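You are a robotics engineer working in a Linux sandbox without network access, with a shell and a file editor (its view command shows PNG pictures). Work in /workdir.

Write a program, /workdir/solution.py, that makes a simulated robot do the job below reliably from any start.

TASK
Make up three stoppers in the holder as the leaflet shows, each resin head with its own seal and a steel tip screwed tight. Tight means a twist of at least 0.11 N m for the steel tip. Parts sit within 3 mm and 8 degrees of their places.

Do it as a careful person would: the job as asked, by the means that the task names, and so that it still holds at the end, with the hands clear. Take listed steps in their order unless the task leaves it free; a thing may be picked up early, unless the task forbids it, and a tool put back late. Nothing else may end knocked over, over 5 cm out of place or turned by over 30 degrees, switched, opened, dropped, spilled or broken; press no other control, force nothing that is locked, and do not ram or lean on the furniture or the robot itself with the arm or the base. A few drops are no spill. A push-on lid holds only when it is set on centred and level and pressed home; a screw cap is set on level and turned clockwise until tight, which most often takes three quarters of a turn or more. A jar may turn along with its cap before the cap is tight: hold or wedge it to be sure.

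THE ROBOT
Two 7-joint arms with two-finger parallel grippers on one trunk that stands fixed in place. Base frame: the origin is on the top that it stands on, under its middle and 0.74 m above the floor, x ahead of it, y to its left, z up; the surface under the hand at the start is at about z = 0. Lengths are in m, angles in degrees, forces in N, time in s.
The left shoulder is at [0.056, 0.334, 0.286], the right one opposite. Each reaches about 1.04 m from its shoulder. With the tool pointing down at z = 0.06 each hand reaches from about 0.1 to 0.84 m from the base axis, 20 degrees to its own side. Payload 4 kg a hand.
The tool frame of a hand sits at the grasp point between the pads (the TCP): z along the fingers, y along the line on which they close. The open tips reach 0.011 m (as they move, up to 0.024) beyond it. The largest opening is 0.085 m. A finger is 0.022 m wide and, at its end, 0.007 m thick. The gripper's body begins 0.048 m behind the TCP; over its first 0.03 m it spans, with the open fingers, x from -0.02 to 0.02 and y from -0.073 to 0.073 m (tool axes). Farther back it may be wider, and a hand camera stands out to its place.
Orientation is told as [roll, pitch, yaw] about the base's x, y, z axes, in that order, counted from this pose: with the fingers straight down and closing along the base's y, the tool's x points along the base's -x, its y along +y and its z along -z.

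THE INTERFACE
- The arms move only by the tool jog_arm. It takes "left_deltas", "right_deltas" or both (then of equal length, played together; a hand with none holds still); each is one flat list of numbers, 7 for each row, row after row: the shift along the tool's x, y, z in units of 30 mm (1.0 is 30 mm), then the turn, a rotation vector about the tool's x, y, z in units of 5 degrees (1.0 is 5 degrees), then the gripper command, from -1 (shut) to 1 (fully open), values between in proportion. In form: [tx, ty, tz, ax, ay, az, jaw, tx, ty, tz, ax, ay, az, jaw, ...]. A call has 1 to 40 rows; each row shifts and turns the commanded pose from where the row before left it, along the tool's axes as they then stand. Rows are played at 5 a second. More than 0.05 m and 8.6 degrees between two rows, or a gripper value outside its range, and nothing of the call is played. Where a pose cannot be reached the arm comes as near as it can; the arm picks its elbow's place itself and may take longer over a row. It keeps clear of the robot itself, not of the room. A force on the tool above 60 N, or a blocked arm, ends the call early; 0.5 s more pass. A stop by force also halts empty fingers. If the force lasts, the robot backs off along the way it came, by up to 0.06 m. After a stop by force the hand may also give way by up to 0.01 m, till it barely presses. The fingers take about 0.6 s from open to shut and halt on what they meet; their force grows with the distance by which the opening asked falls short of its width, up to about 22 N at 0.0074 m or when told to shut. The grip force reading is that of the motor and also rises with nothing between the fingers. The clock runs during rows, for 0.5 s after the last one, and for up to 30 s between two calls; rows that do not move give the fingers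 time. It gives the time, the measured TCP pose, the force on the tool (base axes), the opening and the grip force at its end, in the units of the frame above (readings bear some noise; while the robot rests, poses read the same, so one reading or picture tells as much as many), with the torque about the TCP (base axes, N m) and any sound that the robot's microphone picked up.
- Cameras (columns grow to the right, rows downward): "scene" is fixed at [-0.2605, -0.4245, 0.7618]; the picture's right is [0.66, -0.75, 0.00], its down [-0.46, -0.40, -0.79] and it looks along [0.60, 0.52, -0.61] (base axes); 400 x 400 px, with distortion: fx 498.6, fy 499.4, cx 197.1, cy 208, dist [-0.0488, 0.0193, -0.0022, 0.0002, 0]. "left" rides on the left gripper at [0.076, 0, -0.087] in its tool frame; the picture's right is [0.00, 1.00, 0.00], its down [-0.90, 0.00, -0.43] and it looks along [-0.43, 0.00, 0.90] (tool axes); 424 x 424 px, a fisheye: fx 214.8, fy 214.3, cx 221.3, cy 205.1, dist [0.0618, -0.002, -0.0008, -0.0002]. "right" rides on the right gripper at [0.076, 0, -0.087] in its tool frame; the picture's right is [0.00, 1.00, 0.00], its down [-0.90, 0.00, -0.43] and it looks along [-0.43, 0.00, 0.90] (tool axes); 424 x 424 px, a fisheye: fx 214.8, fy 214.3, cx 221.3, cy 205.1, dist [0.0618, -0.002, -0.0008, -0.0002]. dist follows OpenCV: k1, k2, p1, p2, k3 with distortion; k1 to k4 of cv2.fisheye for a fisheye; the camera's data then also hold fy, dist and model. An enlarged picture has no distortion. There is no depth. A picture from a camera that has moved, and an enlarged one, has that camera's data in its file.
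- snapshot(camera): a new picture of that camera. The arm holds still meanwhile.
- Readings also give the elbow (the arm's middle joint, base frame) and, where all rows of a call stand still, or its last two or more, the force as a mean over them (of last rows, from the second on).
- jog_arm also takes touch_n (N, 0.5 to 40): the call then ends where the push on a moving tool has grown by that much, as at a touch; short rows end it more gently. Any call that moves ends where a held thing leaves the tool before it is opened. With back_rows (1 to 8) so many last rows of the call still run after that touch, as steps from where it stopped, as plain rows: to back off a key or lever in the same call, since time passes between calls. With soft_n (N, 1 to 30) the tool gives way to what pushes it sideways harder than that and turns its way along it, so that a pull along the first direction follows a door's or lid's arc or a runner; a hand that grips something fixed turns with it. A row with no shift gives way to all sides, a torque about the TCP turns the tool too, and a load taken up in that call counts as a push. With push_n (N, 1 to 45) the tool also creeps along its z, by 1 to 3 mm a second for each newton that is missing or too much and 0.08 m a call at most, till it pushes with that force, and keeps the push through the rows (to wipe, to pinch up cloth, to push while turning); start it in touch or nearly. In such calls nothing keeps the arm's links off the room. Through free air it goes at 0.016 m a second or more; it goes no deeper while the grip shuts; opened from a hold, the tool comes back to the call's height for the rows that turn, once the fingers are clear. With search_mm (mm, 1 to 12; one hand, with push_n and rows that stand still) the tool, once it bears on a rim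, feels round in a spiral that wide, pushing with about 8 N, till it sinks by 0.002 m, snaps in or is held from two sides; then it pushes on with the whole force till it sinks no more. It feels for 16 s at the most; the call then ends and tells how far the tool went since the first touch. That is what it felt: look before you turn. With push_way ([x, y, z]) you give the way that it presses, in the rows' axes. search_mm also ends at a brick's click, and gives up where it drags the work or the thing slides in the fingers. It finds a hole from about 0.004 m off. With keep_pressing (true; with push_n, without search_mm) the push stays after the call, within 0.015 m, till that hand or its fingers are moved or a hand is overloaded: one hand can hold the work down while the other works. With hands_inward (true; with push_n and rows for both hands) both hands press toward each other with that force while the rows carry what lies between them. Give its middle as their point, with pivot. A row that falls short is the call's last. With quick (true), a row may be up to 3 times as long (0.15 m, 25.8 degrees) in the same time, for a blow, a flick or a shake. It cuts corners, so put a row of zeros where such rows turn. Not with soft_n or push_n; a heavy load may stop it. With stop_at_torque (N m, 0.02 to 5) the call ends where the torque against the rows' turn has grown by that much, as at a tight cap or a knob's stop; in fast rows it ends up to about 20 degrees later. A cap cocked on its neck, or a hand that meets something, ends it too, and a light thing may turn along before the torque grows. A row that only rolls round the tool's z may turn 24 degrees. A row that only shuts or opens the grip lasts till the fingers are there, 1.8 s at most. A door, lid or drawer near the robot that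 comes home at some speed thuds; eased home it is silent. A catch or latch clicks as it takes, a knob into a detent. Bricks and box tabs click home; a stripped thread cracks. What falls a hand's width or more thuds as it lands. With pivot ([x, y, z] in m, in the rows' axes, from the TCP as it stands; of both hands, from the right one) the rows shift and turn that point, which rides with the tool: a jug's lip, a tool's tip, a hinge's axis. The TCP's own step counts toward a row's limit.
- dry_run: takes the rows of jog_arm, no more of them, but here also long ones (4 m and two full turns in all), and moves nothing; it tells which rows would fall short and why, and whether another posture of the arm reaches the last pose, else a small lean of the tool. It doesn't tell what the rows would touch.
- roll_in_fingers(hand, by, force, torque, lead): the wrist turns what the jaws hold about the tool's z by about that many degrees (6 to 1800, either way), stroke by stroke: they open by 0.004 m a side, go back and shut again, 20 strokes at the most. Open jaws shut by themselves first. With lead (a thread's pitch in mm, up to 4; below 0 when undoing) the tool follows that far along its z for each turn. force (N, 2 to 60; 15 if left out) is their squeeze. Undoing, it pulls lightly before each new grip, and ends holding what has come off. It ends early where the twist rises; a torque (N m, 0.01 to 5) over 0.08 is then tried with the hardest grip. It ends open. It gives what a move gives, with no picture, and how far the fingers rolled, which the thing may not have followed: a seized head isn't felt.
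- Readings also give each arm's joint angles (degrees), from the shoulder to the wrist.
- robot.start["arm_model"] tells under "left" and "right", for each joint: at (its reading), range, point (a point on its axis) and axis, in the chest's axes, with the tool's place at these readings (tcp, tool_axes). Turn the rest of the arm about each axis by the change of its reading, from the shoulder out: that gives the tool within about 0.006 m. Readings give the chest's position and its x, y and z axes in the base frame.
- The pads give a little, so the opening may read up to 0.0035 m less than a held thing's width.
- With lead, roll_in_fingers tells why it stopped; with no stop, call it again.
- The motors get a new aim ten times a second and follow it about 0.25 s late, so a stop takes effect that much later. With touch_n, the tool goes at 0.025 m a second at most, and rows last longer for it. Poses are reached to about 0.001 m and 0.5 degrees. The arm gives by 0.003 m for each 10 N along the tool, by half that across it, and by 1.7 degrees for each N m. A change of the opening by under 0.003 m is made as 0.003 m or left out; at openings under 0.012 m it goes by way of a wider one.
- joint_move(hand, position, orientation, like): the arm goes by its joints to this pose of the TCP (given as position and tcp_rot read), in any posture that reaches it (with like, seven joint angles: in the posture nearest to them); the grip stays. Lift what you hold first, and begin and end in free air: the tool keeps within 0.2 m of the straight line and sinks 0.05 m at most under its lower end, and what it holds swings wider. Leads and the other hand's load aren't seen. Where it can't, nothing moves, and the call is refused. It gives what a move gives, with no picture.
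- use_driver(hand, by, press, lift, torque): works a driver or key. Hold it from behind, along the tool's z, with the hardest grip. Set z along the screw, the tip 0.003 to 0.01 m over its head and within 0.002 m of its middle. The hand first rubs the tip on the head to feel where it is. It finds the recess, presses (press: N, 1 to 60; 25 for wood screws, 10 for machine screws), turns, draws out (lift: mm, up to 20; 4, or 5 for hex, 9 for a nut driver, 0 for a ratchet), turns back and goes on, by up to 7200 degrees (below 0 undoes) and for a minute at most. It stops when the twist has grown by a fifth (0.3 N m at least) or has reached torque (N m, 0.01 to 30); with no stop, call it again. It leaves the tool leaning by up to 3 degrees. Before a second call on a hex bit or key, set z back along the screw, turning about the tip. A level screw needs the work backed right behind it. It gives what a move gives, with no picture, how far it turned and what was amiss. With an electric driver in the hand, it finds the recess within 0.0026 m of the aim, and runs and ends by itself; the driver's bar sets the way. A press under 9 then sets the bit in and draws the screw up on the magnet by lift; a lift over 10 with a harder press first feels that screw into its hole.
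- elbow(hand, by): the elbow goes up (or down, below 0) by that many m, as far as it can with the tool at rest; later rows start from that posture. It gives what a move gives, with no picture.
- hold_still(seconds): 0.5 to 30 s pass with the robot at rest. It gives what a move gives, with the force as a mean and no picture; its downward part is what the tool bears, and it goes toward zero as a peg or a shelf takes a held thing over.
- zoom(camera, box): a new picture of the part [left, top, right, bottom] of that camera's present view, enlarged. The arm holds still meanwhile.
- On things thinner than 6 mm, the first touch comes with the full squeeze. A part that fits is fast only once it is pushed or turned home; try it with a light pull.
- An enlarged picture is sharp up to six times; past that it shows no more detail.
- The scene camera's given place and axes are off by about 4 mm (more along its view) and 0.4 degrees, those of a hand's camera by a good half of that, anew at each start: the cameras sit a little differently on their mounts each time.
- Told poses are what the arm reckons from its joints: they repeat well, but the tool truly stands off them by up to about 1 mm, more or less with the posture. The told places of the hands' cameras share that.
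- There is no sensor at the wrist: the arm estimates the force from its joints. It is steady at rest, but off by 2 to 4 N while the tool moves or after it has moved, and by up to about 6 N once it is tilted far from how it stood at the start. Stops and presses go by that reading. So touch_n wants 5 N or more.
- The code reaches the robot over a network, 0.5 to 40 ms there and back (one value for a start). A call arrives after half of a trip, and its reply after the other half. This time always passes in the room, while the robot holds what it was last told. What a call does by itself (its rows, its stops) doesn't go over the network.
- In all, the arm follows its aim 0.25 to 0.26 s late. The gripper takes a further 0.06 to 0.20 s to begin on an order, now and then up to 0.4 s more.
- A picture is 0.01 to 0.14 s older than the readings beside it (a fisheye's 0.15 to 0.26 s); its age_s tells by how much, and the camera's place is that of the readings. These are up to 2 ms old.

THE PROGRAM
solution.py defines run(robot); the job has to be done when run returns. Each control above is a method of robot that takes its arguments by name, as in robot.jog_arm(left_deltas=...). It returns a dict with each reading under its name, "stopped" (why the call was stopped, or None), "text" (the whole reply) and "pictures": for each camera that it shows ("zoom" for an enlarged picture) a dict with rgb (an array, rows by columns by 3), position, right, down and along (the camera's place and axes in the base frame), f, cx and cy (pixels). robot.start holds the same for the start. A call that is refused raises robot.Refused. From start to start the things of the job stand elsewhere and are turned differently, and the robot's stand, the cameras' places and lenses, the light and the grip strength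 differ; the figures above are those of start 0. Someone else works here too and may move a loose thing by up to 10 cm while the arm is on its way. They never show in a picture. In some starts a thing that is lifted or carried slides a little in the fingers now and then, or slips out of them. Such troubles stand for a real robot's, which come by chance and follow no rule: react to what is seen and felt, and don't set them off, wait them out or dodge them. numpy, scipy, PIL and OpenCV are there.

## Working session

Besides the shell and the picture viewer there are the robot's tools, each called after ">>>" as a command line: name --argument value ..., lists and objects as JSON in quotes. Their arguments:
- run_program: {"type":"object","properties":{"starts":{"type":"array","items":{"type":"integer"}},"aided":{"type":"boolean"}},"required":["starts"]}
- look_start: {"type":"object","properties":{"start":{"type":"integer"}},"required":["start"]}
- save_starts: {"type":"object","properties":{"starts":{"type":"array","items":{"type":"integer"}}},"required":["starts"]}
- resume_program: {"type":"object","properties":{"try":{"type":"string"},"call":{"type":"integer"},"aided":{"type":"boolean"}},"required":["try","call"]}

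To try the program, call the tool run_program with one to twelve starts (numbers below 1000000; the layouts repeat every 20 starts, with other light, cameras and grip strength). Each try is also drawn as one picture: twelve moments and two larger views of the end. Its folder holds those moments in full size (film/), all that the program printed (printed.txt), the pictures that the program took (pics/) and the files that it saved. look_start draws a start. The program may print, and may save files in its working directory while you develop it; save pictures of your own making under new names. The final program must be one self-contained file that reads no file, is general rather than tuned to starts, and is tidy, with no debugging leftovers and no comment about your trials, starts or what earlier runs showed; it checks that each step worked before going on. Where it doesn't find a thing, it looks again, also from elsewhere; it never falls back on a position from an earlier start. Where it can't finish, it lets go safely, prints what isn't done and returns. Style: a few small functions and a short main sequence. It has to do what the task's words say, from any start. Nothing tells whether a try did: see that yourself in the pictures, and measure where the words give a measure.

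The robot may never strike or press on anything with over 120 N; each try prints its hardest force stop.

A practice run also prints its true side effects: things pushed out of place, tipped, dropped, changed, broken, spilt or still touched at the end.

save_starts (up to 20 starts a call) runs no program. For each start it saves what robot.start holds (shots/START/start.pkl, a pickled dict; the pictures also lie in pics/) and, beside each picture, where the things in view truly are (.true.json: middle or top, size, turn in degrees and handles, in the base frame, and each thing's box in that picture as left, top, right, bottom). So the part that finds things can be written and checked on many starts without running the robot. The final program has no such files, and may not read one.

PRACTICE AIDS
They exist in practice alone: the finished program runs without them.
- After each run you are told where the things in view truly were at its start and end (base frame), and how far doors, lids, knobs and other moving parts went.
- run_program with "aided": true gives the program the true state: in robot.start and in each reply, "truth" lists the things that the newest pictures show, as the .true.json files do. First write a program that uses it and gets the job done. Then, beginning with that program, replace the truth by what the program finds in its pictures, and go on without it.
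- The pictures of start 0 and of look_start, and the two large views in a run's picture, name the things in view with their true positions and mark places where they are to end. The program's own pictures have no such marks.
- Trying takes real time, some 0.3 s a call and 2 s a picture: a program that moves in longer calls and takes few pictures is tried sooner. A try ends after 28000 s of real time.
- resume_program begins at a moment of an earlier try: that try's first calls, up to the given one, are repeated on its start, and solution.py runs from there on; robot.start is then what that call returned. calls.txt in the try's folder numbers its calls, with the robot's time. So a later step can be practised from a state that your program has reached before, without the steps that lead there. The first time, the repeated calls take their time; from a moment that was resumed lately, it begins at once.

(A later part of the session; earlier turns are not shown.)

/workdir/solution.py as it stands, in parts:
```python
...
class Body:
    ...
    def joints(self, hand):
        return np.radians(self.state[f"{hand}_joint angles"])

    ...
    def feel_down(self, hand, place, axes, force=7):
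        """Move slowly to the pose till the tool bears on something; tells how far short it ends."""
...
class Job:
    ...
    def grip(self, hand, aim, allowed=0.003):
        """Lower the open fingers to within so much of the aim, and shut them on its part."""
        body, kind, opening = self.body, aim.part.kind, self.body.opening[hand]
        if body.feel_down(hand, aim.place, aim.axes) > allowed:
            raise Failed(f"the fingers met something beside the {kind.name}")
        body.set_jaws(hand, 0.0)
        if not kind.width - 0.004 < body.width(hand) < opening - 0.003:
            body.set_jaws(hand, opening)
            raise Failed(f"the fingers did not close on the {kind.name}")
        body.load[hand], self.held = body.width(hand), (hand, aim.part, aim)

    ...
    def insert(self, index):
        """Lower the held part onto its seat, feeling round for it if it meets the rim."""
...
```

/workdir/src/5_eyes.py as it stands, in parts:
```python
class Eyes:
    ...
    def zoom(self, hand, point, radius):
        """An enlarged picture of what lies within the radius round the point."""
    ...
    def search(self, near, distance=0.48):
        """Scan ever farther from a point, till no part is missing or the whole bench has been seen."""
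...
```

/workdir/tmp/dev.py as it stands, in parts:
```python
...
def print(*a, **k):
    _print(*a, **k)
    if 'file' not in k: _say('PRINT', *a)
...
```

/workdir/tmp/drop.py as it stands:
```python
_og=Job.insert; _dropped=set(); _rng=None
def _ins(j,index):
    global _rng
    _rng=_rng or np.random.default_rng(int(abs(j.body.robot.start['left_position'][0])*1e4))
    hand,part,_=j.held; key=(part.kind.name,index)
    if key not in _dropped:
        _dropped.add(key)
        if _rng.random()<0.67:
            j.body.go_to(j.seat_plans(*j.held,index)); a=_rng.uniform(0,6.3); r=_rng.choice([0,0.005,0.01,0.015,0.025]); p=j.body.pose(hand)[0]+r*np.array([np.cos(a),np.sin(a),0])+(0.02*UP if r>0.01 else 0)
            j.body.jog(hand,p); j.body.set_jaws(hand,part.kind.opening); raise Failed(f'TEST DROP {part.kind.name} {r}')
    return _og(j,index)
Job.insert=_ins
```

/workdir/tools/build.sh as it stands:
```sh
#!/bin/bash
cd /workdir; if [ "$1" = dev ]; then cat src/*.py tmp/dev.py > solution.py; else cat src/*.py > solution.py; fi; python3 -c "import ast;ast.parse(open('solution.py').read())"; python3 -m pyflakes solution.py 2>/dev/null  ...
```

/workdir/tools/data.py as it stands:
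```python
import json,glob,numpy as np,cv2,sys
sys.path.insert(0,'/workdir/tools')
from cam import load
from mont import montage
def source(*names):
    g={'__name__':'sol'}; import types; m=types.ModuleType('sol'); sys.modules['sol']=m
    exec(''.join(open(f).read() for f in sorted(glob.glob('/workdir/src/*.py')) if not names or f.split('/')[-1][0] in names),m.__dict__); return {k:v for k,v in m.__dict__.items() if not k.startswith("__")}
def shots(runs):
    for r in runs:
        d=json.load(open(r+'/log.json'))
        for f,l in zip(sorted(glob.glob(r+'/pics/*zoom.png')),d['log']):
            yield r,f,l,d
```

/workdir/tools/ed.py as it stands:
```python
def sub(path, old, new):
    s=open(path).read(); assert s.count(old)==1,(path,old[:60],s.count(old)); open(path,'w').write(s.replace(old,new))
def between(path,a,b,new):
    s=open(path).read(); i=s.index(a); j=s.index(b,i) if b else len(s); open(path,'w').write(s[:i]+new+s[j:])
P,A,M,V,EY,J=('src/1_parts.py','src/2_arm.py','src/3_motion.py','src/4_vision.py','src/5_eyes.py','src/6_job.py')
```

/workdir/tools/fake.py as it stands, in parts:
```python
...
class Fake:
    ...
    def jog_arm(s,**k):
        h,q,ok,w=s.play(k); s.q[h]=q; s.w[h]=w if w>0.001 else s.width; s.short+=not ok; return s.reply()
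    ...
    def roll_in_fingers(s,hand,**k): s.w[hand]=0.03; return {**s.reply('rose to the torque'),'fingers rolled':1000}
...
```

View /workdir/runs/023_start17/film.png

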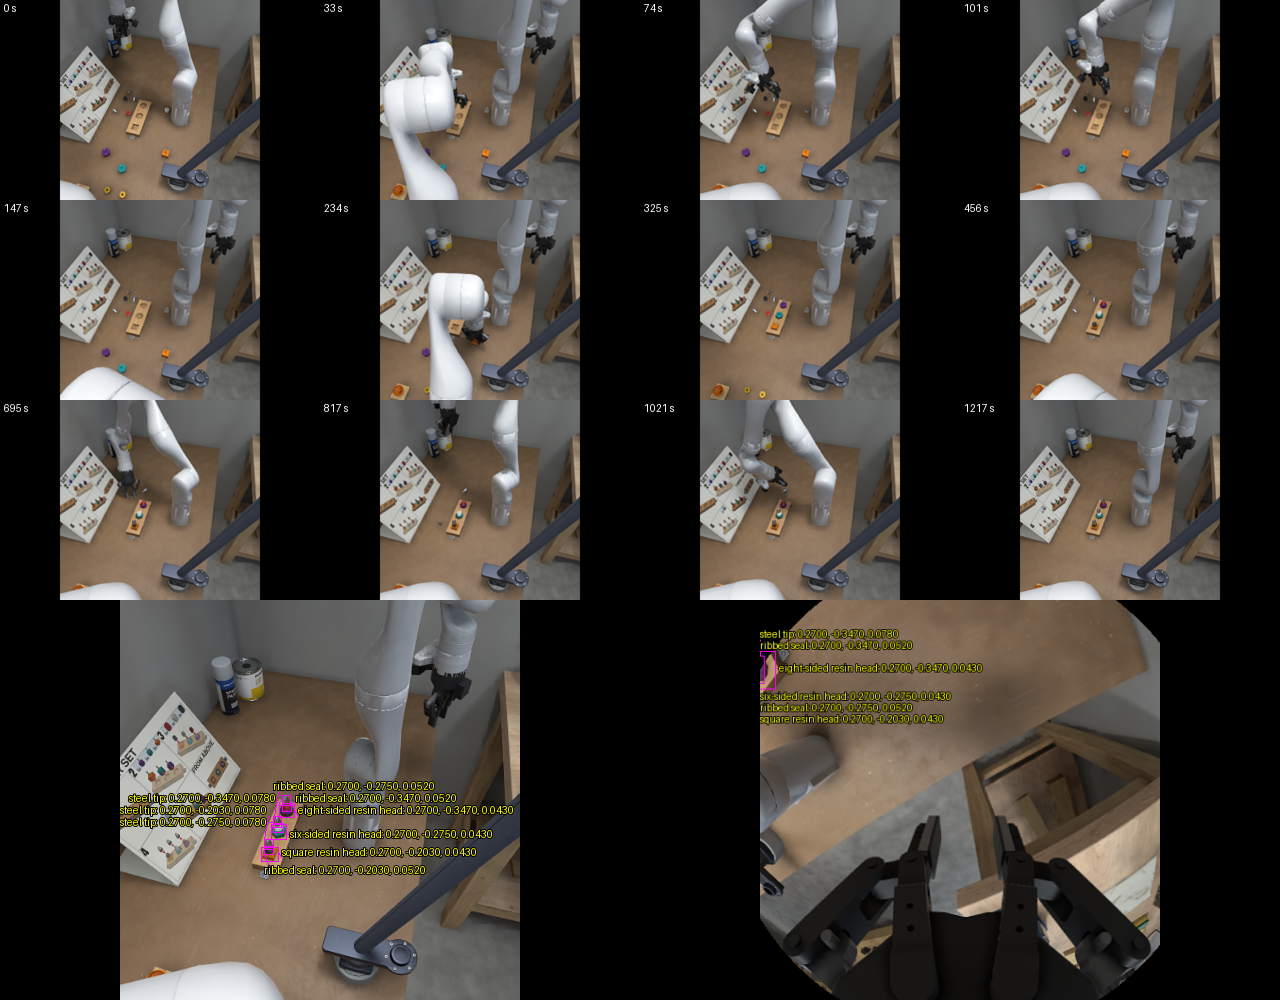

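```bash
cd /workdir && cat > tmp/e9.py <<'EOF'
import sys; sys.path.insert(0,'tools')
from ed import *
sub(J,'''        body, kind, opening = self.body, aim.part.kind, self.body.opening[hand]
        if body.feel_down(hand, aim.place, aim.axes) > allowed:
''','''        body, kind = self.body, aim.part.kind
        opening, posture = body.opening[hand], body.joints(hand)
        if body.feel_down(hand, aim.place, aim.axes) > allowed:
            body.refused[hand].append(posture)
''')
EOF
python3 tmp/e9.py && tools/build.sh dev && cat tmp/drop.py >> solution.py; grep -n -B14 -A14 "no longer where\|did not go down" runs/023_start18/log.txt | cut -c1-200 | head -80
```

```text
81-[93] jog_arm right  t=157 [211.7, -44.9, 97.2] [0, 0, 179] w 32.0 F [-0.9, -0.4, -1.7]  
82-[94] joint_move right  t=158 [259.3, -89.9, 102.5] [0, 1, -178] w 32.0 F [-1.3, -0.6, -0.9]  
83-[95] joint_move right  t=159 [270.3, -102.5, 99.4] [0, 0, -180] w 32.0 F [-1.6, -0.7, 0.0]  
84-[97] jog_arm right {'touch_n': 7} t=163 [270.0, -102.4, 53.2] [0, 0, 180] w 32.0 F [-1.1, 0.1, 0.8] stopped in row 17 (right hand): the force on the tool changed by as much as was asked; the comman
85-[98] jog_arm right {'touch_n': 7} t=164 [270.4, -102.3, 53.1] [0, 0, 180] w 32.0 F [-0.5, 0.0, 0.5] stopped in row 2 (right hand): the force on the tool changed by as much as was asked; the command
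86-[98] INSERT square head [270.0, -102.4, 28.0] yaw 90 pitch None aim [270.0, -102.4, 52.5] cpu 0.1
87-[99] jog_arm right  t=165 [270.4, -102.3, 53.1] [0, 0, 180] w 43.9 F [-0.6, 0.0, 0.0]  
88-[100] jog_arm right  t=167 [270.5, -102.3, 99.6] [0, 0, 180] w 43.9 F [-1.9, 0.8, -0.7]  
89-[101] CONFIRM square head [1.5, 1.5, 0.0] 0.52 tint 0.10
90-[101] ADD DONE square head 0 cpu 2.6
91-[102] joint_move right  t=168 [232.2, -99.7, 120.4] [-3, -7, 170] w 43.9 F [0.2, -0.8, 0.3]  
92-[103] joint_move right  t=172 [127.0, -190.9, 99.2] [0, -28, -108] w 43.9 F [0.9, -1.1, 1.2]  
93-[105] jog_arm right  t=172 [127.0, -190.9, 99.2] [0, -28, -108] w 48.1 F [0.8, -1.1, 1.2]  
94-[106] IDENTIFY at [125.5, -195.9, 0.0] -> None  cpu 0.2
95:[106] PRINT Trying again: the six-sided head is no longer where it was.
96-[107] joint_move right  t=175 [88.5, -167.6, 227.1] [9, -8, -114] w 48.1 F [0.1, -0.1, -0.7]  
97-[108] joint_move right  t=177 [64.8, -227.2, 322.2] [0, 10, -120] w 48.1 F [-0.6, 0.1, -0.8]  
98-[111] IDENTIFY at [191.0, -262.4, 0.0] -> six-sided head [190.5, -261.7, 13.0] yaw 49 pitch None score 0.64 TRUE six-sided resin head [191.0, -262.0, 28.0] 19.0 0 cpu 0.5
99-[112] IDENTIFY at [63.0, -14.4, 0.0] -> None  cpu 0.6
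100-[112] SCAN [95.0, -174.4, 0.0] 0.42 missing [] others 2 cpu 1.6
101-[113] joint_move right  t=183 [148.1, -225.0, 319.2] [3, 8, -137] w 48.1 F [-2.1, -0.8, 0.2]  
102-[114] joint_move right  t=185 [229.9, -302.1, 311.0] [5, 5, -155] w 48.1 F [-0.2, -0.5, 0.1]  
103-[115] joint_move right  t=188 [233.9, -442.3, 299.5] [6, 3, -173] w 48.1 F [0.1, -0.6, 0.0]  
104-[116] joint_move right  t=191 [118.6, -564.8, 283.4] [5, 2, 168] w 48.1 F [0.3, -0.3, 0.7]  
105-[117] joint_move right  t=193 [-76.9, -568.9, 263.8] [5, 0, 150] w 48.1 F [1.0, -1.5, 0.8]  
106-[118] joint_move left  t=197 [41.6, 550.6, 241.2] [2, -9, -142] w 85.1 F [-0.4, 0.3, 1.1]  
107-[119] joint_move left  t=200 [106.4, 498.1, 236.9] [-7, -21, -132] w 85.1 F [-1.8, 2.3, 1.6]  
108-[120] joint_move left  t=202 [131.0, 453.6, 247.4] [-31, -19, -120] w 85.1 F [-1.3, 1.5, 2.3]  
109-[121] joint_move left  t=205 [148.1, 428.5, 271.9] [-49, 4, -119] w 85.1 F [-1.3, -0.1, 1.5]  
--
130-[143] jog_arm left {'touch_n': 7} t=240 [422.5, 95.3, 37.0] [0, 0, -168] w 48.1 F [0.0, -0.3, 1.7]  
131-[144] jog_arm left  t=242 [422.5, 95.2, 37.2] [0, 0, -168] w 36.0 F [-0.2, -0.4, 1.7]  
132-[145] jog_arm left  t=244 [423.5, 95.3, 97.1] [0, 0, -168] w 36.0 F [-0.7, 0.7, -1.2]  
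133-[146] joint_move left  t=246 [342.7, -54.6, 87.7] [4, -4, 169] w 36.0 F [0.2, 1.0, 0.6]  
134-[147] joint_move left  t=247 [405.3, -128.8, 122.3] [10, 6, 168] w 36.0 F [0.2, 0.5, -0.6]  
135-[148] joint_move left  t=249 [269.7, -247.1, 98.4] [0, 0, 135] w 36.0 F [0.2, 2.3, 1.3]  
136-[150] jog_arm left {'touch_n': 7} t=253 [269.2, -246.2, 57.0] [0, 0, 135] w 36.0 F [-2.5, 0.4, 3.3] stopped in row 16 (left hand): the force on the tool changed by as much as was asked; the comman
137-[151] jog_arm left {'touch_n': 7} t=254 [269.1, -246.0, 57.0] [0, 0, 135] w 36.0 F [-2.4, 0.0, 2.6] stopped in row 3 (left hand): the force on the tool changed by as much as was asked; the command
138-[152] jog_arm left {'push_n': 10, 'search_mm': 5} t=262 [267.4, -245.1, 57.2] [0, 3, 135] w 36.0 F [-0.5, 2.4, 0.8] stopped in row 2 (left hand): it sank and bears again, or is held from two sides
139-[152]     left joints allow a turn about the tool's z of: [230.0, -180.0] | the left tool went since the first touch: [-0.0018, 0.0014, 0.0004] | stopped in row 2 (left hand): it sank and bears ag
140-[153] jog_arm left {'touch_n': 7} t=263 [268.1, -245.5, 57.1] [0, 1, 135] w 36.0 F [-0.1, 0.6, 1.1] stopped in row 4 (left hand): the force on the tool changed by as much as was asked; the command
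141-[154] jog_arm left {'push_n': 10, 'search_mm': 5} t=280 [269.2, -245.4, 56.9] [0, 1, 135] w 36.0 F [-3.7, 0.1, 7.5]  
142-[154]     left joints allow a turn about the tool's z of: [230.0, -180.0] | the left tool went since the first touch: [0.0009, 0.0003, 0.0001] [69.4, 54.1, -1.0, 67.8, 0.9, 57.3, -25.6]
143-[155] jog_arm left {'touch_n': 7} t=281 [268.8, -245.5, 56.9] [0, 0, 135] w 36.0 F [-1.0, 2.2, 2.1] stopped in row 3 (left hand): the force on the tool changed by as much as was asked; the command
144:[155] PRINT Trying again: the eight-sided head did not go down onto its seat.
145-[156] jog_arm left  t=283 [270.7, -247.4, 98.8] [0, 1, 135] w 36.0 F [0.0, 1.5, -0.3]  
146-[157] joint_move left  t=284 [353.1, -248.1, 125.0] [2, 9, 130] w 36.0 F [-0.8, 1.3, -1.7]  
147-[158] joint_move left  t=287 [329.9, 35.6, 97.3] [0, 0, 120] w 36.0 F [0.7, 0.6, 0.8]  
148-[160] jog_arm left {'touch_n': 5} t=292 [329.5, 35.6, 41.8] [0, 0, 120] w 36.0 F [-1.2, 0.9, 2.3] stopped in row 20 (left hand): the force on the tool changed by as much as was asked; the commande
149-[161] jog_arm left {'touch_n': 5} t=293 [329.6, 35.5, 41.8] [0, 0, 120] w 36.0 F [-0.6, 0.8, 2.5] stopped in row 3 (left hand): the force on the tool changed by as much as was asked; the commanded
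150-[162] jog_arm left  t=294 [329.6, 35.5, 41.7] [0, 0, 120] w 52.0 F [-0.3, 0.7, 1.8]  
151-[163] jog_arm left  t=296 [330.7, 35.5, 97.5] [0, 0, 120] w 52.0 F [0.9, 0.2, -1.0]  
152-[163] PUT_DOWN eight-sided head [330.0, 35.6, 13.0] yaw 300 pitch None tilt 0 cpu 0.1
153-[164] joint_move left  t=297 [329.6, 35.4, 96.8] [0, 0, 120] w 52.0 F [1.7, 1.2, -1.1]  
154-[166] jog_arm left  t=298 [329.5, 35.4, 96.8] [0, 0, 120] w 48.1 F [1.8, 1.2, -1.0]  
155-[167] IDENTIFY at [330.0, 35.6, 0.0] -> eight-sided head [328.9, 34.8, 13.0] yaw 30 pitch None score 0.62 TRUE eight-sided resin head [331.0, 34.0, 28.0] 120.0 0 cpu 0.1
156-[168] jog_arm left {'touch_n': 7} t=303 [330.4, 35.7, 37.0] [0, 0, 120] w 48.1 F [-0.6, 0.3, 1.9]  
157-[169] jog_arm left  t=304 [330.2, 35.9, 36.9] [0, 0, 120] w 36.0 F [-0.3, 0.4, 2.1]  
158-[170] jog_arm left  t=306 [329.1, 35.5, 96.7] [0, 0, 120] w 36.0 F [0.0, 0.5, -1.4]  
```

>>> run_program --starts '[14,15,19]' --aided true

```text
start 14: the program ran to its end; ended at 565 s after 344 calls; force stops 0; side effects: none; picture: runs/024_start14/film.png
truly, at the start (base frame, m): square resin head middle [0.408, -0.066, 0.028], turned -96.0 degrees; ribbed seal middle [0.313, -0.144, 0.011], turned 12.0 degrees; six-sided resin head middle [0.423, 0.04, 0.028], turned -49.0 degrees; ribbed seal middle [0.198, -0.044, 0.011], turned -9.0 degrees; eight-sided resin head middle [0.355, 0.219, 0.028], turned 78.0 degrees; ribbed seal middle [0.292, -0.256, 0.011], turned 125.0 degrees; steel tip middle [0.238, 0.309, 0.009], turned 14.0 degrees; steel tip middle [0.293, 0.326, 0.009], turned -61.0 degrees; steel tip middle [0.131, -0.237, 0.009], turned -92.0 degrees; leaflet middle [0.599, -0.024, 0.133], turned -96.0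 degrees; pouring funnel middle [0.44, 0.46, 0.027], turned 90.0 degrees; funnel block middle [0.44, 0.46, 0.01], turned -90.0 degrees; thumb nut middle [0.335, 0.42, 0.008], turned 90.0 degrees; ball stopper pattern middle [0.345, 0.495, 0.022], turned -90.0 degrees; thumb nut middle [0.265, 0.42, 0.008], turned 90.0 degrees; locating dome middle [0.475, 0.54, 0.009], turned 90.0 degrees
truly, at the end (base frame, m): square resin head middle [0.319, 0.097, 0.043], turned -90.0 degrees; ribbed seal middle [0.319, 0.097, 0.052], turned -1.0 degrees; six-sided resin head middle [0.32, 0.025, 0.043], turned -30.0 degrees; ribbed seal middle [0.32, 0.025, 0.052], turned -38.0 degrees; eight-sided resin head middle [0.32, -0.047, 0.043], turned 134.0 degrees; ribbed seal middle [0.327, -0.146, 0.014], turned 89.0 degrees; steel tip middle [0.238, 0.309, 0.009], turned 14.0 degrees; steel tip middle [0.293, 0.326, 0.009], turned -61.0 degrees; steel tip middle [0.131, -0.237, 0.009], turned -92.0 degrees; faceted stopper pattern middle [0.265, 0.575, 0.023], turned -90.0 degrees; pointed stopper pattern middle [0.265, 0.495, 0.025], turned -90.0 degrees
Trying again: the part slipped in the fingers.
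Trying again: the part slipped in the fingers.
Trying again: TEST DROP red seal 0.01.
Stopping: the red seal could not be fitted. Not done: steel tip in the square head's pocket; steel tip in the six-sided head's pocket; red seal in the eight-sided head's pocket; steel tip in the eight-sided head's pocket.

start 15: the program ran to its end; ended at 7852 s after 3631 calls; force stops 0; side effects: none; picture: runs/024_start15/film.png
truly, at the start (base frame, m): square resin head middle [0.156, 0.088, 0.028], turned 95.0 degrees; ribbed seal middle [0.127, 0.006, 0.011], turned -93.0 degrees; six-sided resin head middle [0.213, 0.167, 0.028], turned -5.0 degrees; ribbed seal middle [0.131, -0.076, 0.011], turned 70.0 degrees; eight-sided resin head middle [0.382, 0.106, 0.028], turned 102.0 degrees; ribbed seal middle [0.089, -0.171, 0.011], turned 78.0 degrees; steel tip middle [0.258, -0.263, 0.009], turned 54.0 degrees; steel tip middle [0.223, 0.085, 0.009], turned 174.0 degrees; steel tip middle [0.474, 0.072, 0.009], turned 64.0 degrees; leaflet middle [0.507, -0.195, 0.133], turned -87.0 degrees; pouring funnel middle [0.39, 0.36, 0.027], turned 90.0 degrees; funnel block middle [0.39, 0.36, 0.01], turned -90.0 degrees; locating dome middle [0.425, 0.44, 0.009], turned 90.0 degrees; thumb nut middle [0.285, 0.32, 0.008], turned 90.0 degrees; ball stopper pattern middle [0.295, 0.395, 0.022], turned -90.0 degrees; locating dome middle [0.37, 0.44, 0.009], turned 90.0 degrees
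truly, at the end (base frame, m): square resin head middle [0.27, -0.003, 0.043], turned 91.0 degrees; ribbed seal middle [0.27, -0.003, 0.052], turned -111.0 degrees; six-sided resin head middle [0.27, -0.075, 0.043], turned -27.0 degrees; ribbed seal middle [0.27, -0.074, 0.052], turned -135.0 degrees; eight-sided resin head middle [0.27, -0.147, 0.043], turned 90.0 degrees; ribbed seal middle [0.27, -0.147, 0.052], turned -150.0 degrees; steel tip middle [0.27, -0.075, 0.081], turned 89.0 degrees; steel tip middle [0.27, -0.003, 0.078], turned -122.0 degrees; steel tip middle [0.474, 0.072, 0.009], turned 64.0 degrees; faceted stopper pattern middle [0.215, 0.475, 0.023], turned -90.0 degrees; pointed stopper pattern middle [0.215, 0.395, 0.025], turned -90.0 degrees; mould box base middle [0.27, 0.695, 0.049], turned -90.0 degrees
Trying again: TEST DROP eight-sided head 0.005.
Trying again: TEST DROP black seal 0.015.
Trying again: TEST DROP white seal 0.015.
Trying again: TEST DROP red seal 0.015.
Trying again: TEST DROP steel tip 0.01.
Trying again: no posture reaches the place.
Trying again: TEST DROP steel tip 0.0.
Trying again: the steel tip did not come off its stud.
Trying again: the steel tip did not come off its stud.
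Trying again: the steel tip did not come off its stud.
Trying again: the steel tip did not come off its stud.
Trying again: the steel tip did not come off its stud.
Trying again: the steel tip did not come off its stud.
Trying again: the steel tip did not come off its stud.
Trying again: the steel tip did not come off its stud.
Trying again: the steel tip did not come off its stud.
Trying again: the steel tip did not come off its stud.
Trying again: the steel tip did not come off its stud.
Trying again: the steel tip did not come off its stud.
Trying again: the steel tip did not come off its stud.
Trying again: the steel tip did not come off its stud.
Trying again: the steel tip did not come off its stud.
Trying again: the steel tip did not come off its stud.
Trying again: the steel tip did not come off its stud.
Trying again: the steel tip did not come off its stud.
Trying again: the steel tip did not come off its stud.
Trying again: the steel tip did not come off its stud.
Trying again: the steel tip did not come off its stud.
Trying again: the steel tip did not come off its stud.
Trying again: the steel tip did not come off its stud.
Stopping: the steel tip could not be fitted. Not done: steel tip in the six-sided head's pocket; steel tip in the eight-sided head's pocket.

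start 19: the program ran to its end; ended at 2475 s after 1305 calls; force stops 0; side effects: none; picture: runs/024_start19/film.png
truly, at the start (base frame, m): square resin head middle [0.252, 0.089, 0.028], turned -4.0 degrees; ribbed seal middle [0.18, -0.192, 0.011], turned -85.0 degrees; six-sided resin head middle [0.404, -0.05, 0.028], turned 180.0 degrees; ribbed seal middle [0.396, -0.184, 0.011], turned 16.0 degrees; eight-sided resin head middle [0.375, 0.12, 0.028], turned -5.0 degrees; ribbed seal middle [0.236, -0.027, 0.011], turned 16.0 degrees; steel tip middle [0.29, -0.335, 0.009], turned 23.0 degrees; steel tip middle [0.141, -0.041, 0.009], turned 137.0 degrees; steel tip middle [0.355, 0.206, 0.009], turned 42.0 degrees; leaflet middle [0.584, -0.241, 0.133], turned -85.0 degrees; pouring funnel middle [0.44, 0.31, 0.027], turned 90.0 degrees; thumb nut middle [0.335, 0.27, 0.008], turned 90.0 degrees; funnel block middle [0.44, 0.31, 0.01], turned -90.0 degrees; ball stopper pattern middle [0.345, 0.345, 0.022], turned -90.0 degrees; thumb nut middle [0.265, 0.27, 0.008], turned 90.0 degrees; locating dome middle [0.42, 0.39, 0.009], turned 90.0 degrees
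truly, at the end (base frame, m): square resin head middle [0.32, -0.053, 0.043], turned 92.0 degrees; ribbed seal middle [0.32, -0.053, 0.052], turned 14.0 degrees; six-sided resin head middle [0.32, -0.125, 0.043], turned 151.0 degrees; ribbed seal middle [0.32, -0.125, 0.052], turned 149.0 degrees; eight-sided resin head middle [0.32, -0.197, 0.043], turned -46.0 degrees; ribbed seal middle [0.32, -0.197, 0.052], turned -139.0 degrees; steel tip middle [0.32, -0.125, 0.078], turned 132.0 degrees; steel tip middle [0.32, -0.053, 0.078], turned 63.0 degrees; steel tip middle [0.32, -0.197, 0.078], turned 150.0 degrees; faceted stopper pattern middle [0.265, 0.425, 0.023], turned -90.0 degrees
Trying again: TEST DROP square head 0.015.
Trying again: the fingers did not close on the square head.
Trying again: the part slipped in the fingers.
Trying again: TEST DROP six-sided head 0.005.
Trying again: TEST DROP black seal 0.01.
Trying again: TEST DROP white seal 0.025.
Trying again: TEST DROP red seal 0.01.
Trying again: TEST DROP steel tip 0.015.
Trying again: the steel tip is no longer where it was.
Trying again: TEST DROP steel tip 0.015.
All three stoppers are made up.
```

```bash
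cd /workdir; grep -n -A45 "TEST DROP red" runs/024_start14/log.txt | grep -v joint_move | cut -c1-220 | head -40; echo ....; grep -n -A60 "TEST DROP steel tip 0.0\.$" runs/024_start15/log.txt | grep -v joint_move | cut -c1-420 | head -40
```

```text
188:[200] PRINT Trying again: TEST DROP red seal 0.01.
190-[204] IDENTIFY at [324.4, -148.1, 0.0] -> red seal [325.8, -146.1, 11.5] yaw 141 pitch 0 score 0.56 TRUE ribbed seal [327.0, -146.0, 14.0] 89.0 46 cpu 0.5
191-[204] SCAN [344.4, -100.1, 0.0] 0.42 missing [] others 5 cpu 0.9
193-[207] jog_arm right  t=333 [318.5, -140.0, 86.1] [0, -25, -39] w 33.5 F [-0.2, 0.4, 0.3]  
194-[208] IDENTIFY at [325.8, -146.1, 0.0] -> red seal [329.3, -146.6, 11.5] yaw 270 pitch 0 score 0.61 TRUE ribbed seal [327.0, -146.0, 14.0] 89.0 46 cpu 0.1
203-[218] jog_arm left  t=359 [329.6, -155.5, 86.0] [0, -22, 90] w 33.5 F [-0.3, 1.6, -1.0]  
204-[219] IDENTIFY at [329.3, -146.6, 0.0] -> red seal [325.0, -144.1, 11.5] yaw 146 pitch 0 score 0.51 TRUE ribbed seal [327.0, -146.0, 14.0] 89.0 46 cpu 0.1
208-[224] jog_arm left  t=368 [317.1, -138.3, 85.6] [0, -25, -34] w 33.5 F [0.8, 1.6, -0.6]  
209-[225] IDENTIFY at [325.0, -144.1, 0.0] -> red seal [329.0, -148.6, 11.5] yaw 274 pitch 0 score 0.59 TRUE ribbed seal [327.0, -146.0, 14.0] 89.0 46 cpu 0.1
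213-[230] jog_arm left  t=376 [330.2, -157.2, 86.1] [0, -22, 94] w 33.5 F [0.0, 0.9, -1.0]  
214-[231] IDENTIFY at [329.0, -148.6, 0.0] -> red seal [325.0, -144.5, 11.5] yaw 149 pitch 0 score 0.53 TRUE ribbed seal [327.0, -146.0, 14.0] 89.0 46 cpu 0.1
218-[236] jog_arm left  t=386 [316.9, -140.1, 86.6] [0, -25, -30] w 33.5 F [0.5, 1.1, 1.2]  
219-[237] IDENTIFY at [325.0, -144.5, 0.0] -> red seal [328.7, -148.0, 11.5] yaw 278 pitch 0 score 0.58 TRUE ribbed seal [327.0, -146.0, 14.0] 89.0 46 cpu 0.1
223-[242] jog_arm left  t=395 [330.1, -156.9, 85.8] [0, -22, 98] w 33.5 F [0.6, 0.3, -2.5]  
224-[243] IDENTIFY at [328.7, -148.0, 0.0] -> red seal [324.7, -144.5, 11.5] yaw 148 pitch 0 score 0.52 TRUE ribbed seal [327.0, -146.0, 14.0] 89.0 46 cpu 0.1
228-[248] jog_arm left  t=404 [315.9, -139.2, 86.4] [0, -25, -32] w 33.5 F [0.8, 2.3, -0.1]  
229-[249] IDENTIFY at [324.7, -144.5, 0.0] -> red seal [328.9, -148.1, 11.5] yaw 280 pitch 0 score 0.57 TRUE ribbed seal [327.0, -146.0, 14.0] 89.0 46 cpu 0.1
232-[253] jog_arm left  t=412 [330.1, -156.8, 86.2] [0, -22, 100] w 33.5 F [0.8, 1.2, -1.9]  
233-[254] IDENTIFY at [328.9, -148.1, 0.0] -> red seal [324.4, -143.6, 11.5] yaw 159 pitch 0 score 0.50 TRUE ribbed seal [327.0, -146.0, 14.0] 89.0 46 cpu 0.1
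....
729:[840] PRINT Trying again: TEST DROP steel tip 0.0.
731-[843] SCAN [219.8, -99.6, 0.0] 0.42 missing ['steel tip'] others 4 cpu 0.4
733-[846] SCAN [344.8, 100.4, 0.0] 0.42 missing ['steel tip'] others 4 cpu 0.4
736-[850] SCAN [294.8, -299.6, 0.0] 0.42 missing ['steel tip'] others 4 cpu 0.5
739-[854] SCAN [69.8, 125.4, 0.0] 0.42 missing ['steel tip'] others 4 cpu 0.5
741-[857] SCAN [19.8, -174.6, 0.0] 0.42 missing ['steel tip'] others 4 cpu 0.5
743-[860] SCAN [444.8, 25.4, 0.0] 0.42 missing ['steel tip'] others 4 cpu 0.5
745-[863] SCAN [269.8, 300.4, 0.0] 0.42 missing ['steel tip'] others 4 cpu 0.4
747-[866] SCAN [394.8, -24.6, 0.0] 0.42 missing ['steel tip'] others 4 cpu 0.5
753-[873] SCAN [194.8, -474.6, 0.0] 0.42 missing ['steel tip'] others 4 cpu 0.6
758-[880] IDENTIFY at [415.8, 342.4, 0.0] -> None  cpu 0.5
759-[880] SCAN [519.8, 250.4, 0.0] 0.42 missing ['steel tip'] others 5 cpu 1.2
766-[889] IDENTIFY at [505.8, -419.6, 0.0] -> None  cpu 0.6
767-[889] SCAN [469.8, -499.6, 0.0] 0.42 missing ['steel tip'] others 5 cpu 1.0
771-[894] SCAN [-5.2, -449.6, 0.0] 0.42 missing ['steel tip'] others 5 cpu 0.4
776-[900] SCAN [69.8, -49.6, 0.0] 0.42 missing ['steel tip'] others 5 cpu 0.5
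779-[904] SCAN [519.8, 25.4, 0.0] 0.42 missing ['steel tip'] others 5 cpu 0.4
786-[912] SCAN [144.8, -299.6, 0.0] 0.42 missing ['steel tip'] others 5 cpu 0.5
```

```bash
cd /workdir && awk 'NR>786' runs/024_start15/log.txt | grep -v "joint_move\|SCAN\|None" | cut -c1-620 | head -24; grep -c . runs/024_start15/log.txt; grep -A1 roll_in runs/024_start15/log.txt | tail -5 | cut -c1-600;  grep -A1 "by': -" runs/020*/log.txt | cut -c1-600 | head; ls runs/024_start14/pics | sed -n '60,75p'; cat tools/zp.py
```

```text
[965] jog_arm left  t=1786 [268.9, -74.7, 152.2] [0, 0, 45] w 31.6 F [0.8, 2.5, -1.4]  
[966] jog_arm left {'touch_n': 7} t=1790 [268.8, -74.3, 90.8] [0, 0, 45] w 31.6 F [0.0, 2.2, 0.1]  
[967] jog_arm left  t=1792 [268.9, -74.5, 90.8] [0, 0, 45] w 19.2 F [0.1, 2.2, 0.0]  
[968] roll_in_fingers left {'by': -1500} t=1832 [269.9, -74.0, 92.8] [0, 0, -145] w 29.6 F [1.3, 1.5, -2.1] it turns too hard, or the strokes slip, at about 0.20 N m 
[968]     fingers rolled: -311.0 | strokes: 5 | stopped: it turns too hard, or the strokes slip, at about 0.20 N m [79.5, 36.3, 25.4, 102.6, -20.4, 45.7, -78.8]
[968] PRINT Trying again: the steel tip did not come off its stud.
[969] jog_arm left  t=1833 [269.9, -74.1, 92.8] [0, 0, -145] w 37.6 F [1.1, 1.5, -2.0]  
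[970] jog_arm left  t=1835 [269.3, -74.8, 151.9] [0, 0, -145] w 37.6 F [0.0, 1.3, -1.5]  
[1095] jog_arm right  t=2039 [270.5, -74.4, 151.6] [0, 0, 15] w 32.4 F [-0.4, -1.6, -1.5]  
[1096] jog_arm right {'touch_n': 7} t=2044 [270.4, -75.2, 92.3] [0, 0, 15] w 32.4 F [0.8, -1.4, -0.4]  
[1097] jog_arm right  t=2045 [270.4, -75.2, 92.3] [0, 0, 15] w 19.6 F [1.2, -1.2, -0.3]  
[1098] roll_in_fingers right {'by': -1500} t=2120 [269.5, -75.0, 97.3] [0, 0, 94] w 30.4 F [-0.3, 0.2, -1.0]  
[1098]     fingers rolled: -801.0 | strokes: 6 [4.6, 43.1, -68.4, 124.2, 54.5, 51.5, 166.6]
[1098] PRINT Trying again: the steel tip did not come off its stud.
[1099] jog_arm right  t=2121 [269.5, -75.0, 97.3] [0, 0, 94] w 38.4 F [-0.5, 0.2, -1.0]  
[1100] jog_arm right  t=2123 [270.4, -74.8, 151.8] [0, 0, 94] w 38.4 F [0.5, -1.6, -1.0]  
[1208] jog_arm right  t=2287 [270.6, -74.2, 151.5] [0, 0, 15] w 32.4 F [-1.1, 0.4, -0.8]  
[1209] jog_arm right {'touch_n': 7} t=2291 [270.2, -74.8, 91.3] [0, 0, 15] w 32.4 F [1.1, 2.3, -1.3]  
[1210] jog_arm right  t=2292 [271.0, -73.9, 91.6] [0, 0, 15] w 19.6 F [1.5, 2.0, -0.9]  
[1211] roll_in_fingers right {'by': -1500} t=2367 [269.6, -75.5, 96.6] [0, 0, 94] w 30.4 F [0.1, -0.5, -1.9]  
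[1211]     fingers rolled: -801.0 | strokes: 6 [4.6, 43.8, -69.0, 123.9, 54.7, 52.4, 166.9]
[1211] PRINT Trying again: the steel tip did not come off its stud.
[1212] jog_arm right  t=2368 [269.6, -75.5, 96.6] [0, 0, 94] w 38.4 F [0.1, -0.4, -1.9]  
[1213] jog_arm right  t=2370 [271.0, -74.5, 151.4] [0, 0, 94] w 38.4 F [-0.6, 0.1, -1.8]  
2962
[3503] roll_in_fingers right {'by': -1500} t=7569 [269.9, -75.5, 96.9] [0, 0, 94] w 30.4 F [-0.6, -0.7, -2.3]  
[3503]     fingers rolled: -801.0 | strokes: 6 [4.3, 43.4, -68.5, 124.0, 54.3, 51.5, 167.1]
--
[3626] roll_in_fingers right {'by': -1500} t=7842 [270.7, -74.2, 96.3] [0, 0, 94] w 30.4 F [0.0, 1.0, -1.5]  
[3626]     fingers rolled: -801.0 | strokes: 6 [4.7, 44.1, -68.6, 123.3, 54.1, 52.6, 167.3]
runs/020_start12/log.txt:[218] roll_in_fingers left {'by': -1500} t=464 [320.4, -52.3, 95.3] [0, 0, -75] w 19.4 F [-0.9, -0.4, 0.8] it has come off its thread and is still held 
runs/020_start12/log.txt-[218]     fingers rolled: -490.0 | strokes: 3 | stopped: it has come off its thread and is still held [79.3, 38.8, 36.9, 101.8, -30.3, 49.3, -133.0]
--
runs/020_start13/log.txt:[225] roll_in_fingers left {'by': -1500} t=460 [319.7, -153.3, 98.0] [0, -1, -120] w 19.5 F [-1.5, -0.9, -1.5] it has come off its thread and is still held 
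runs/020_start13/log.txt-[225]     fingers rolled: -490.0 | strokes: 3 | stopped: it has come off its thread and is still held [75.5, 45.1, 25.2, 82.7, -21.8, 56.6, -104.6]
104_zoom.png
105_zoom.json
105_zoom.png
109_zoom.json
109_zoom.png
122_zoom.json
122_zoom.png
128_zoom.json
128_zoom.png
141_zoom.json
141_zoom.png
146_zoom.json
146_zoom.png
154_zoom.json
154_zoom.png
155_zoom.json
"""zp(run, call) -> Picture of the last zoom at or before that call (calibration offsets from the log)"""
import sys,re,glob,json; sys.path.insert(0,'/workdir/tools')
import numpy as np,cv2
from data import source
source(); from sol import *
def zooms(r): return [(int(re.match(r'\s*(\d+)',l)[1]),l) for l in open(r+'/calls.txt') if 'zoom' in l]
def zp(r,call,back=0):
    zi=zooms(r); k=max(i for i,(n,_) in enumerate(zi) if n<=call)-back; f=sorted(glob.glob(r+'/pics/*zoom.png'),key=lambda f:int(f.split('/')[-1].split('_')[0]))[k]
    d=json.load(open(f[:-4]+'.json')); d={k:(np.array(v) if isinstance(v,list) else v) for k,v in d.items()}; d['rgb']=cv2.imread(f)[...,::-1]
    cal=[l for l in open(r+'/log.txt') if 'CALIBRATE' in l][0]; off=np.array(eval(re.search(r'(\[\[.*\]\])',cal)[1]))/1000
    p=Picture(d,off[0 if 'left' in zi[k][1] else 1]); p.rgb=d['rgb']; p.file=f; return p
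def parts(pic,pt,kinds,n=3):
    for part,l in sorted(candidates(pic,np.array(pt),kinds),key=lambda x:-x[1])[:n]:
        s=refine(pic,part)[1]; print(f'  {part.kind.name} {np.round(part.middle*1000)} yaw {part.yaw:.0f} pitch {part.pitch} like {l:.2f} outline {s:.2f} tint {tint_error(pic,part):.2f} over {overflow(pic,part):.2f} sheen {sheen(pic,part):.2f}')
```

```bash
cd /workdir && python3 - <<'EOF'
import glob,re
for f in sorted(glob.glob('runs/0*/log.txt')):
    L=open(f).read().split('\n')
    for i,l in enumerate(L):
        if 'PRINT' in l and ('slipped' in l or 'dropped' in l or 'lost' in l):
            # steps since last grip
            j=i
            while j>0 and not re.search(r'IDENTIFY',L[j]): j-=1
            seq=[(re.search(r'\] (\w+)',x)[1][:3]+('T' if 'touch' in x else '')+':'+re.search(r'w ([\d.-]+)',x)[1]) for x in L[j+1:i] if re.search(r'\] (jog_arm|joint_move)',x)]
            print(f[5:16],re.search(r'-> (\w+ \w+)|$',L[j])[1],' '.join(seq[-6:]))
EOF
sed -n '960,970p' runs/024_start15/calls.txt | cut -c1-150
```

```text
014_start18 steel tip jogT:33.7 jog:19.6 jog:19.6 joi:0.0
014_start2/ steel tip jogT:32.4 jog:19.1 jog:19.1 joi:0.0
960 1782.2 s zoom
961 1785.0 s joint_move
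962 1785.0 s dry_run
963 1785.8 s jog_arm
964 1790.5 s jog_arm
965 1791.6 s jog_arm
966 1832.1 s roll_in_fingers
967 1833.1 s jog_arm
968 1835.2 s jog_arm
969 1837.4 s joint_move
970 1838.5 s hold_stillTraceback (most recent call last):
  File "<stdin>", line 9, in <module>
TypeError: 'NoneType' object is not subscriptable
```

```bash
cd /workdir && python3 - <<'EOF'
import glob,re
for f in sorted(glob.glob('runs/0*/log.txt')):
    L=open(f).read().split('\n')
    for i,l in enumerate(L):
        if 'PRINT' in l and ('slipped' in l or 'dropped' in l or 'lost' in l):
            j=i
            while j>0 and not re.search(r'IDENTIFY',L[j]): j-=1
            seq=[(re.search(r'\] (\w+)',x)[1][:3]+('T' if 'touch' in x else '')+':'+re.search(r'w ([\d.-]+)|$',x)[0][2:]) for x in L[j+1:i] if re.search(r'\] (jog_arm|joint_move)',x)]
            print(f[5:16],re.search(r'-> (\w+ \w+)|$',L[j])[1],' '.join(seq[-6:]))
EOF
```

```text
014_start18 steel tip jogT:33.7 jog:19.6 jog:19.6 joi:0.0
014_start2/ steel tip jogT:32.4 jog:19.1 jog:19.1 joi:0.0
014_start2/ steel tip joi:19.1 joi:19.1 joi:19.1 joi:19.1 joi:19.1 joi:0.0
019_start17 steel tip jogT:32.4 jog:19.6 jog:0.0
019_start18 black seal jogT:34.0 jog:21.2 jog:21.2 joi:21.2 joi:21.2 joi:0.0
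019_start18 black seal jogT:34.0 jog:21.2 jog:21.2 joi:21.2 joi:21.2 joi:0.0
019_start18 steel tip jogT:32.4 jog:19.6 jog:0.0
019_start7/ steel tip jogT:30.8 jog:19.3 jog:19.3 joi:19.3 joi:19.3 jogT:0.0
019_start7/ steel tip jogT:32.0 jog:19.6 jog:0.0
019_start7/ steel tip jogT:32.0 jog:19.6 jog:19.6 joi:0.0
019_start7/ steel tip jogT:32.0 jog:19.3 jog:19.3 joi: joi:9.5
019_start7/ steel tip jogT:32.0 jog:19.6 jog:0.0
021_start16 red seal jogT:34.0 jog:22.0 jog:0.0
022_start16 square head jogT:44.0 jog:32.0 jog:0.0
022_start16 square head jogT:44.0 jog:32.0 jog:0.0
022_start16 None jogT:48.0 jog:36.0 jog:36.0 joi:0.0
022_start16 None jogT:48.0 jog:36.0 jog:36.0 joi:36.0 joi:0.0
022_start16 white seal jogT:33.6 jog:21.6 jog:21.6 joi:21.6 joi:0.0
022_start16 steel tip jogT:32.4 jog:19.2 jog:0.0
022_start16 steel tip jogT:32.0 jog:19.2 jog:19.2 joi:19.2 joi:0.0
022_start16 steel tip jogT:32.0 jog:19.6 jog:19.6 joi:0.0
022_start16 steel tip jogT:32.4 jog:19.6 jog:0.0
022_start16 steel tip jogT:31.6 jog:19.6 jog:19.6 joi:0.0
022_start16 steel tip jogT:30.8 jog:19.2 jog:0.0
023_start17 None jogT:48.1 jog:36.1 jog:36.1 joi:0.0
023_start17 steel tip jogT:32.4 jog:19.6 jog:0.0
023_start18 square head jogT:44.5 jog:32.0 jog:32.0 joi:0.0
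023_start18 white seal jogT:33.7 jog:22.0 jog:22.0 joi:22.0 joi:0.0
023_start18 steel tip jogT:32.0 jog:19.3 jog:19.3 joi:0.0
023_start18 steel tip jogT:32.4 jog:19.6 jog:19.6 joi:0.0
024_start14 None jogT:48.1 jog:35.9 jog:35.9 joi:0.0
024_start14 None jogT:48.1 jog:35.9 jog:5.7
024_start19 None joi:44.0 joi:44.0 jog:56.0 jogT:56.0 jog:37.5 jog:32.5
```

```bash
cd /workdir && cat > solution.py <<'EOF'
def show(r):
    print([round(x*1000,1) for x in r['left_position']], r['left_gripper_width'], r['left_force'], r['stopped'], r.get('fingers rolled'), [(t['name'][:8],t['centre'],t['tilt']) for t in r.get('truth') or [] if t['centre'][2]>0.04 and abs(t['centre'][1]+0.075)<0.02])
def run(robot):
    show(robot.zoom(camera='left',box=[160,120,280,240])|{k:v for k,v in robot.start.items() if k.startswith('left_')}|{'stopped':None})
    for i in range(3):
        r=robot.roll_in_fingers(hand='left',by=900,lead=1.0,torque=0.16); show(r)
        if r['stopped']: break
    robot.jog_arm(left_deltas=[0,0,-1,0,0,0,-0.2]*2)
    show(robot.jog_arm(left_deltas=[0,0,0,0,0,0,-0.2]))
EOF
```

```text
(no output)
```

>>> resume_program --try "024_start15" --call 965 --aided true

```text
start 15: the program ran to its end; ended at 1888 s after 5 calls; force stops 0; side effects: none; picture: runs/025_start15/film.png
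truly, at the start (base frame, m): square resin head middle [0.156, 0.088, 0.028], turned 95.0 degrees; ribbed seal middle [0.127, 0.006, 0.011], turned -93.0 degrees; six-sided resin head middle [0.213, 0.167, 0.028], turned -5.0 degrees; ribbed seal middle [0.131, -0.076, 0.011], turned 70.0 degrees; eight-sided resin head middle [0.382, 0.106, 0.028], turned 102.0 degrees; ribbed seal middle [0.089, -0.171, 0.011], turned 78.0 degrees; steel tip middle [0.258, -0.263, 0.009], turned 54.0 degrees; steel tip middle [0.223, 0.085, 0.009], turned 174.0 degrees; steel tip middle [0.474, 0.072, 0.009], turned 64.0 degrees; leaflet middle [0.507, -0.195, 0.133], turned -87.0 degrees; pouring funnel middle [0.39, 0.36, 0.027], turned 90.0 degrees; funnel block middle [0.39, 0.36, 0.01], turned -90.0 degrees; locating dome middle [0.425, 0.44, 0.009], turned 90.0 degrees; thumb nut middle [0.285, 0.32, 0.008], turned 90.0 degrees; ball stopper pattern middle [0.295, 0.395, 0.022], turned -90.0 degrees; locating dome middle [0.37, 0.44, 0.009], turned 90.0 degrees
truly, at the end (base frame, m): square resin head middle [0.27, -0.003, 0.043], turned 90.0 degrees; ribbed seal middle [0.27, -0.003, 0.052], turned -112.0 degrees; six-sided resin head middle [0.27, -0.075, 0.043], turned -30.0 degrees; ribbed seal middle [0.27, -0.075, 0.052], turned -136.0 degrees; eight-sided resin head middle [0.27, -0.147, 0.043], turned 90.0 degrees; ribbed seal middle [0.27, -0.147, 0.052], turned -150.0 degrees; steel tip middle [0.27, -0.075, 0.078], turned 73.0 degrees; steel tip middle [0.27, -0.003, 0.078], turned -123.0 degrees; steel tip middle [0.474, 0.072, 0.009], turned 64.0 degrees; leaflet middle [0.507, -0.195, 0.133], turned -87.0 degrees; thumb nut middle [0.285, 0.32, 0.008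], turned 90.0 degrees; thumb nut middle [0.215, 0.32, 0.008], turned 90.0 degrees
[269.3, -74.6, 91.0] 0.0192 [-1.4, 1.4, -0.8] None None [('six-side', [0.27, -0.075, 0.043], 0), ('ribbed s', [0.269, -0.075, 0.052], 180), ('steel ti', [0.269, -0.075, 0.082], 0)]
[270.2, -75.0, 88.6] 0.0296 [-0.4, 1.3, -2.2] None 860.0 [('six-side', [0.27, -0.075, 0.043], 0), ('ribbed s', [0.269, -0.075, 0.052], 180), ('steel ti', [0.27, -0.075, 0.079], 0)]
[270.1, -75.0, 87.7] 0.0304 [0.0, 1.2, -1.8] the twist at the wrist rose to the torque asked for 254.0 [('six-side', [0.27, -0.075, 0.043], 0), ('ribbed s', [0.27, -0.075, 0.052], 180), ('steel ti', [0.27, -0.075, 0.078], 0)]
[269.2, -75.1, 147.5] 0.0344 [-0.2, 2.0, -2.0] None None [('six-side', [0.27, -0.075, 0.043], 0), ('ribbed s', [0.27, -0.075, 0.052], 180), ('steel ti', [0.27, -0.075, 0.078], 0)]
```

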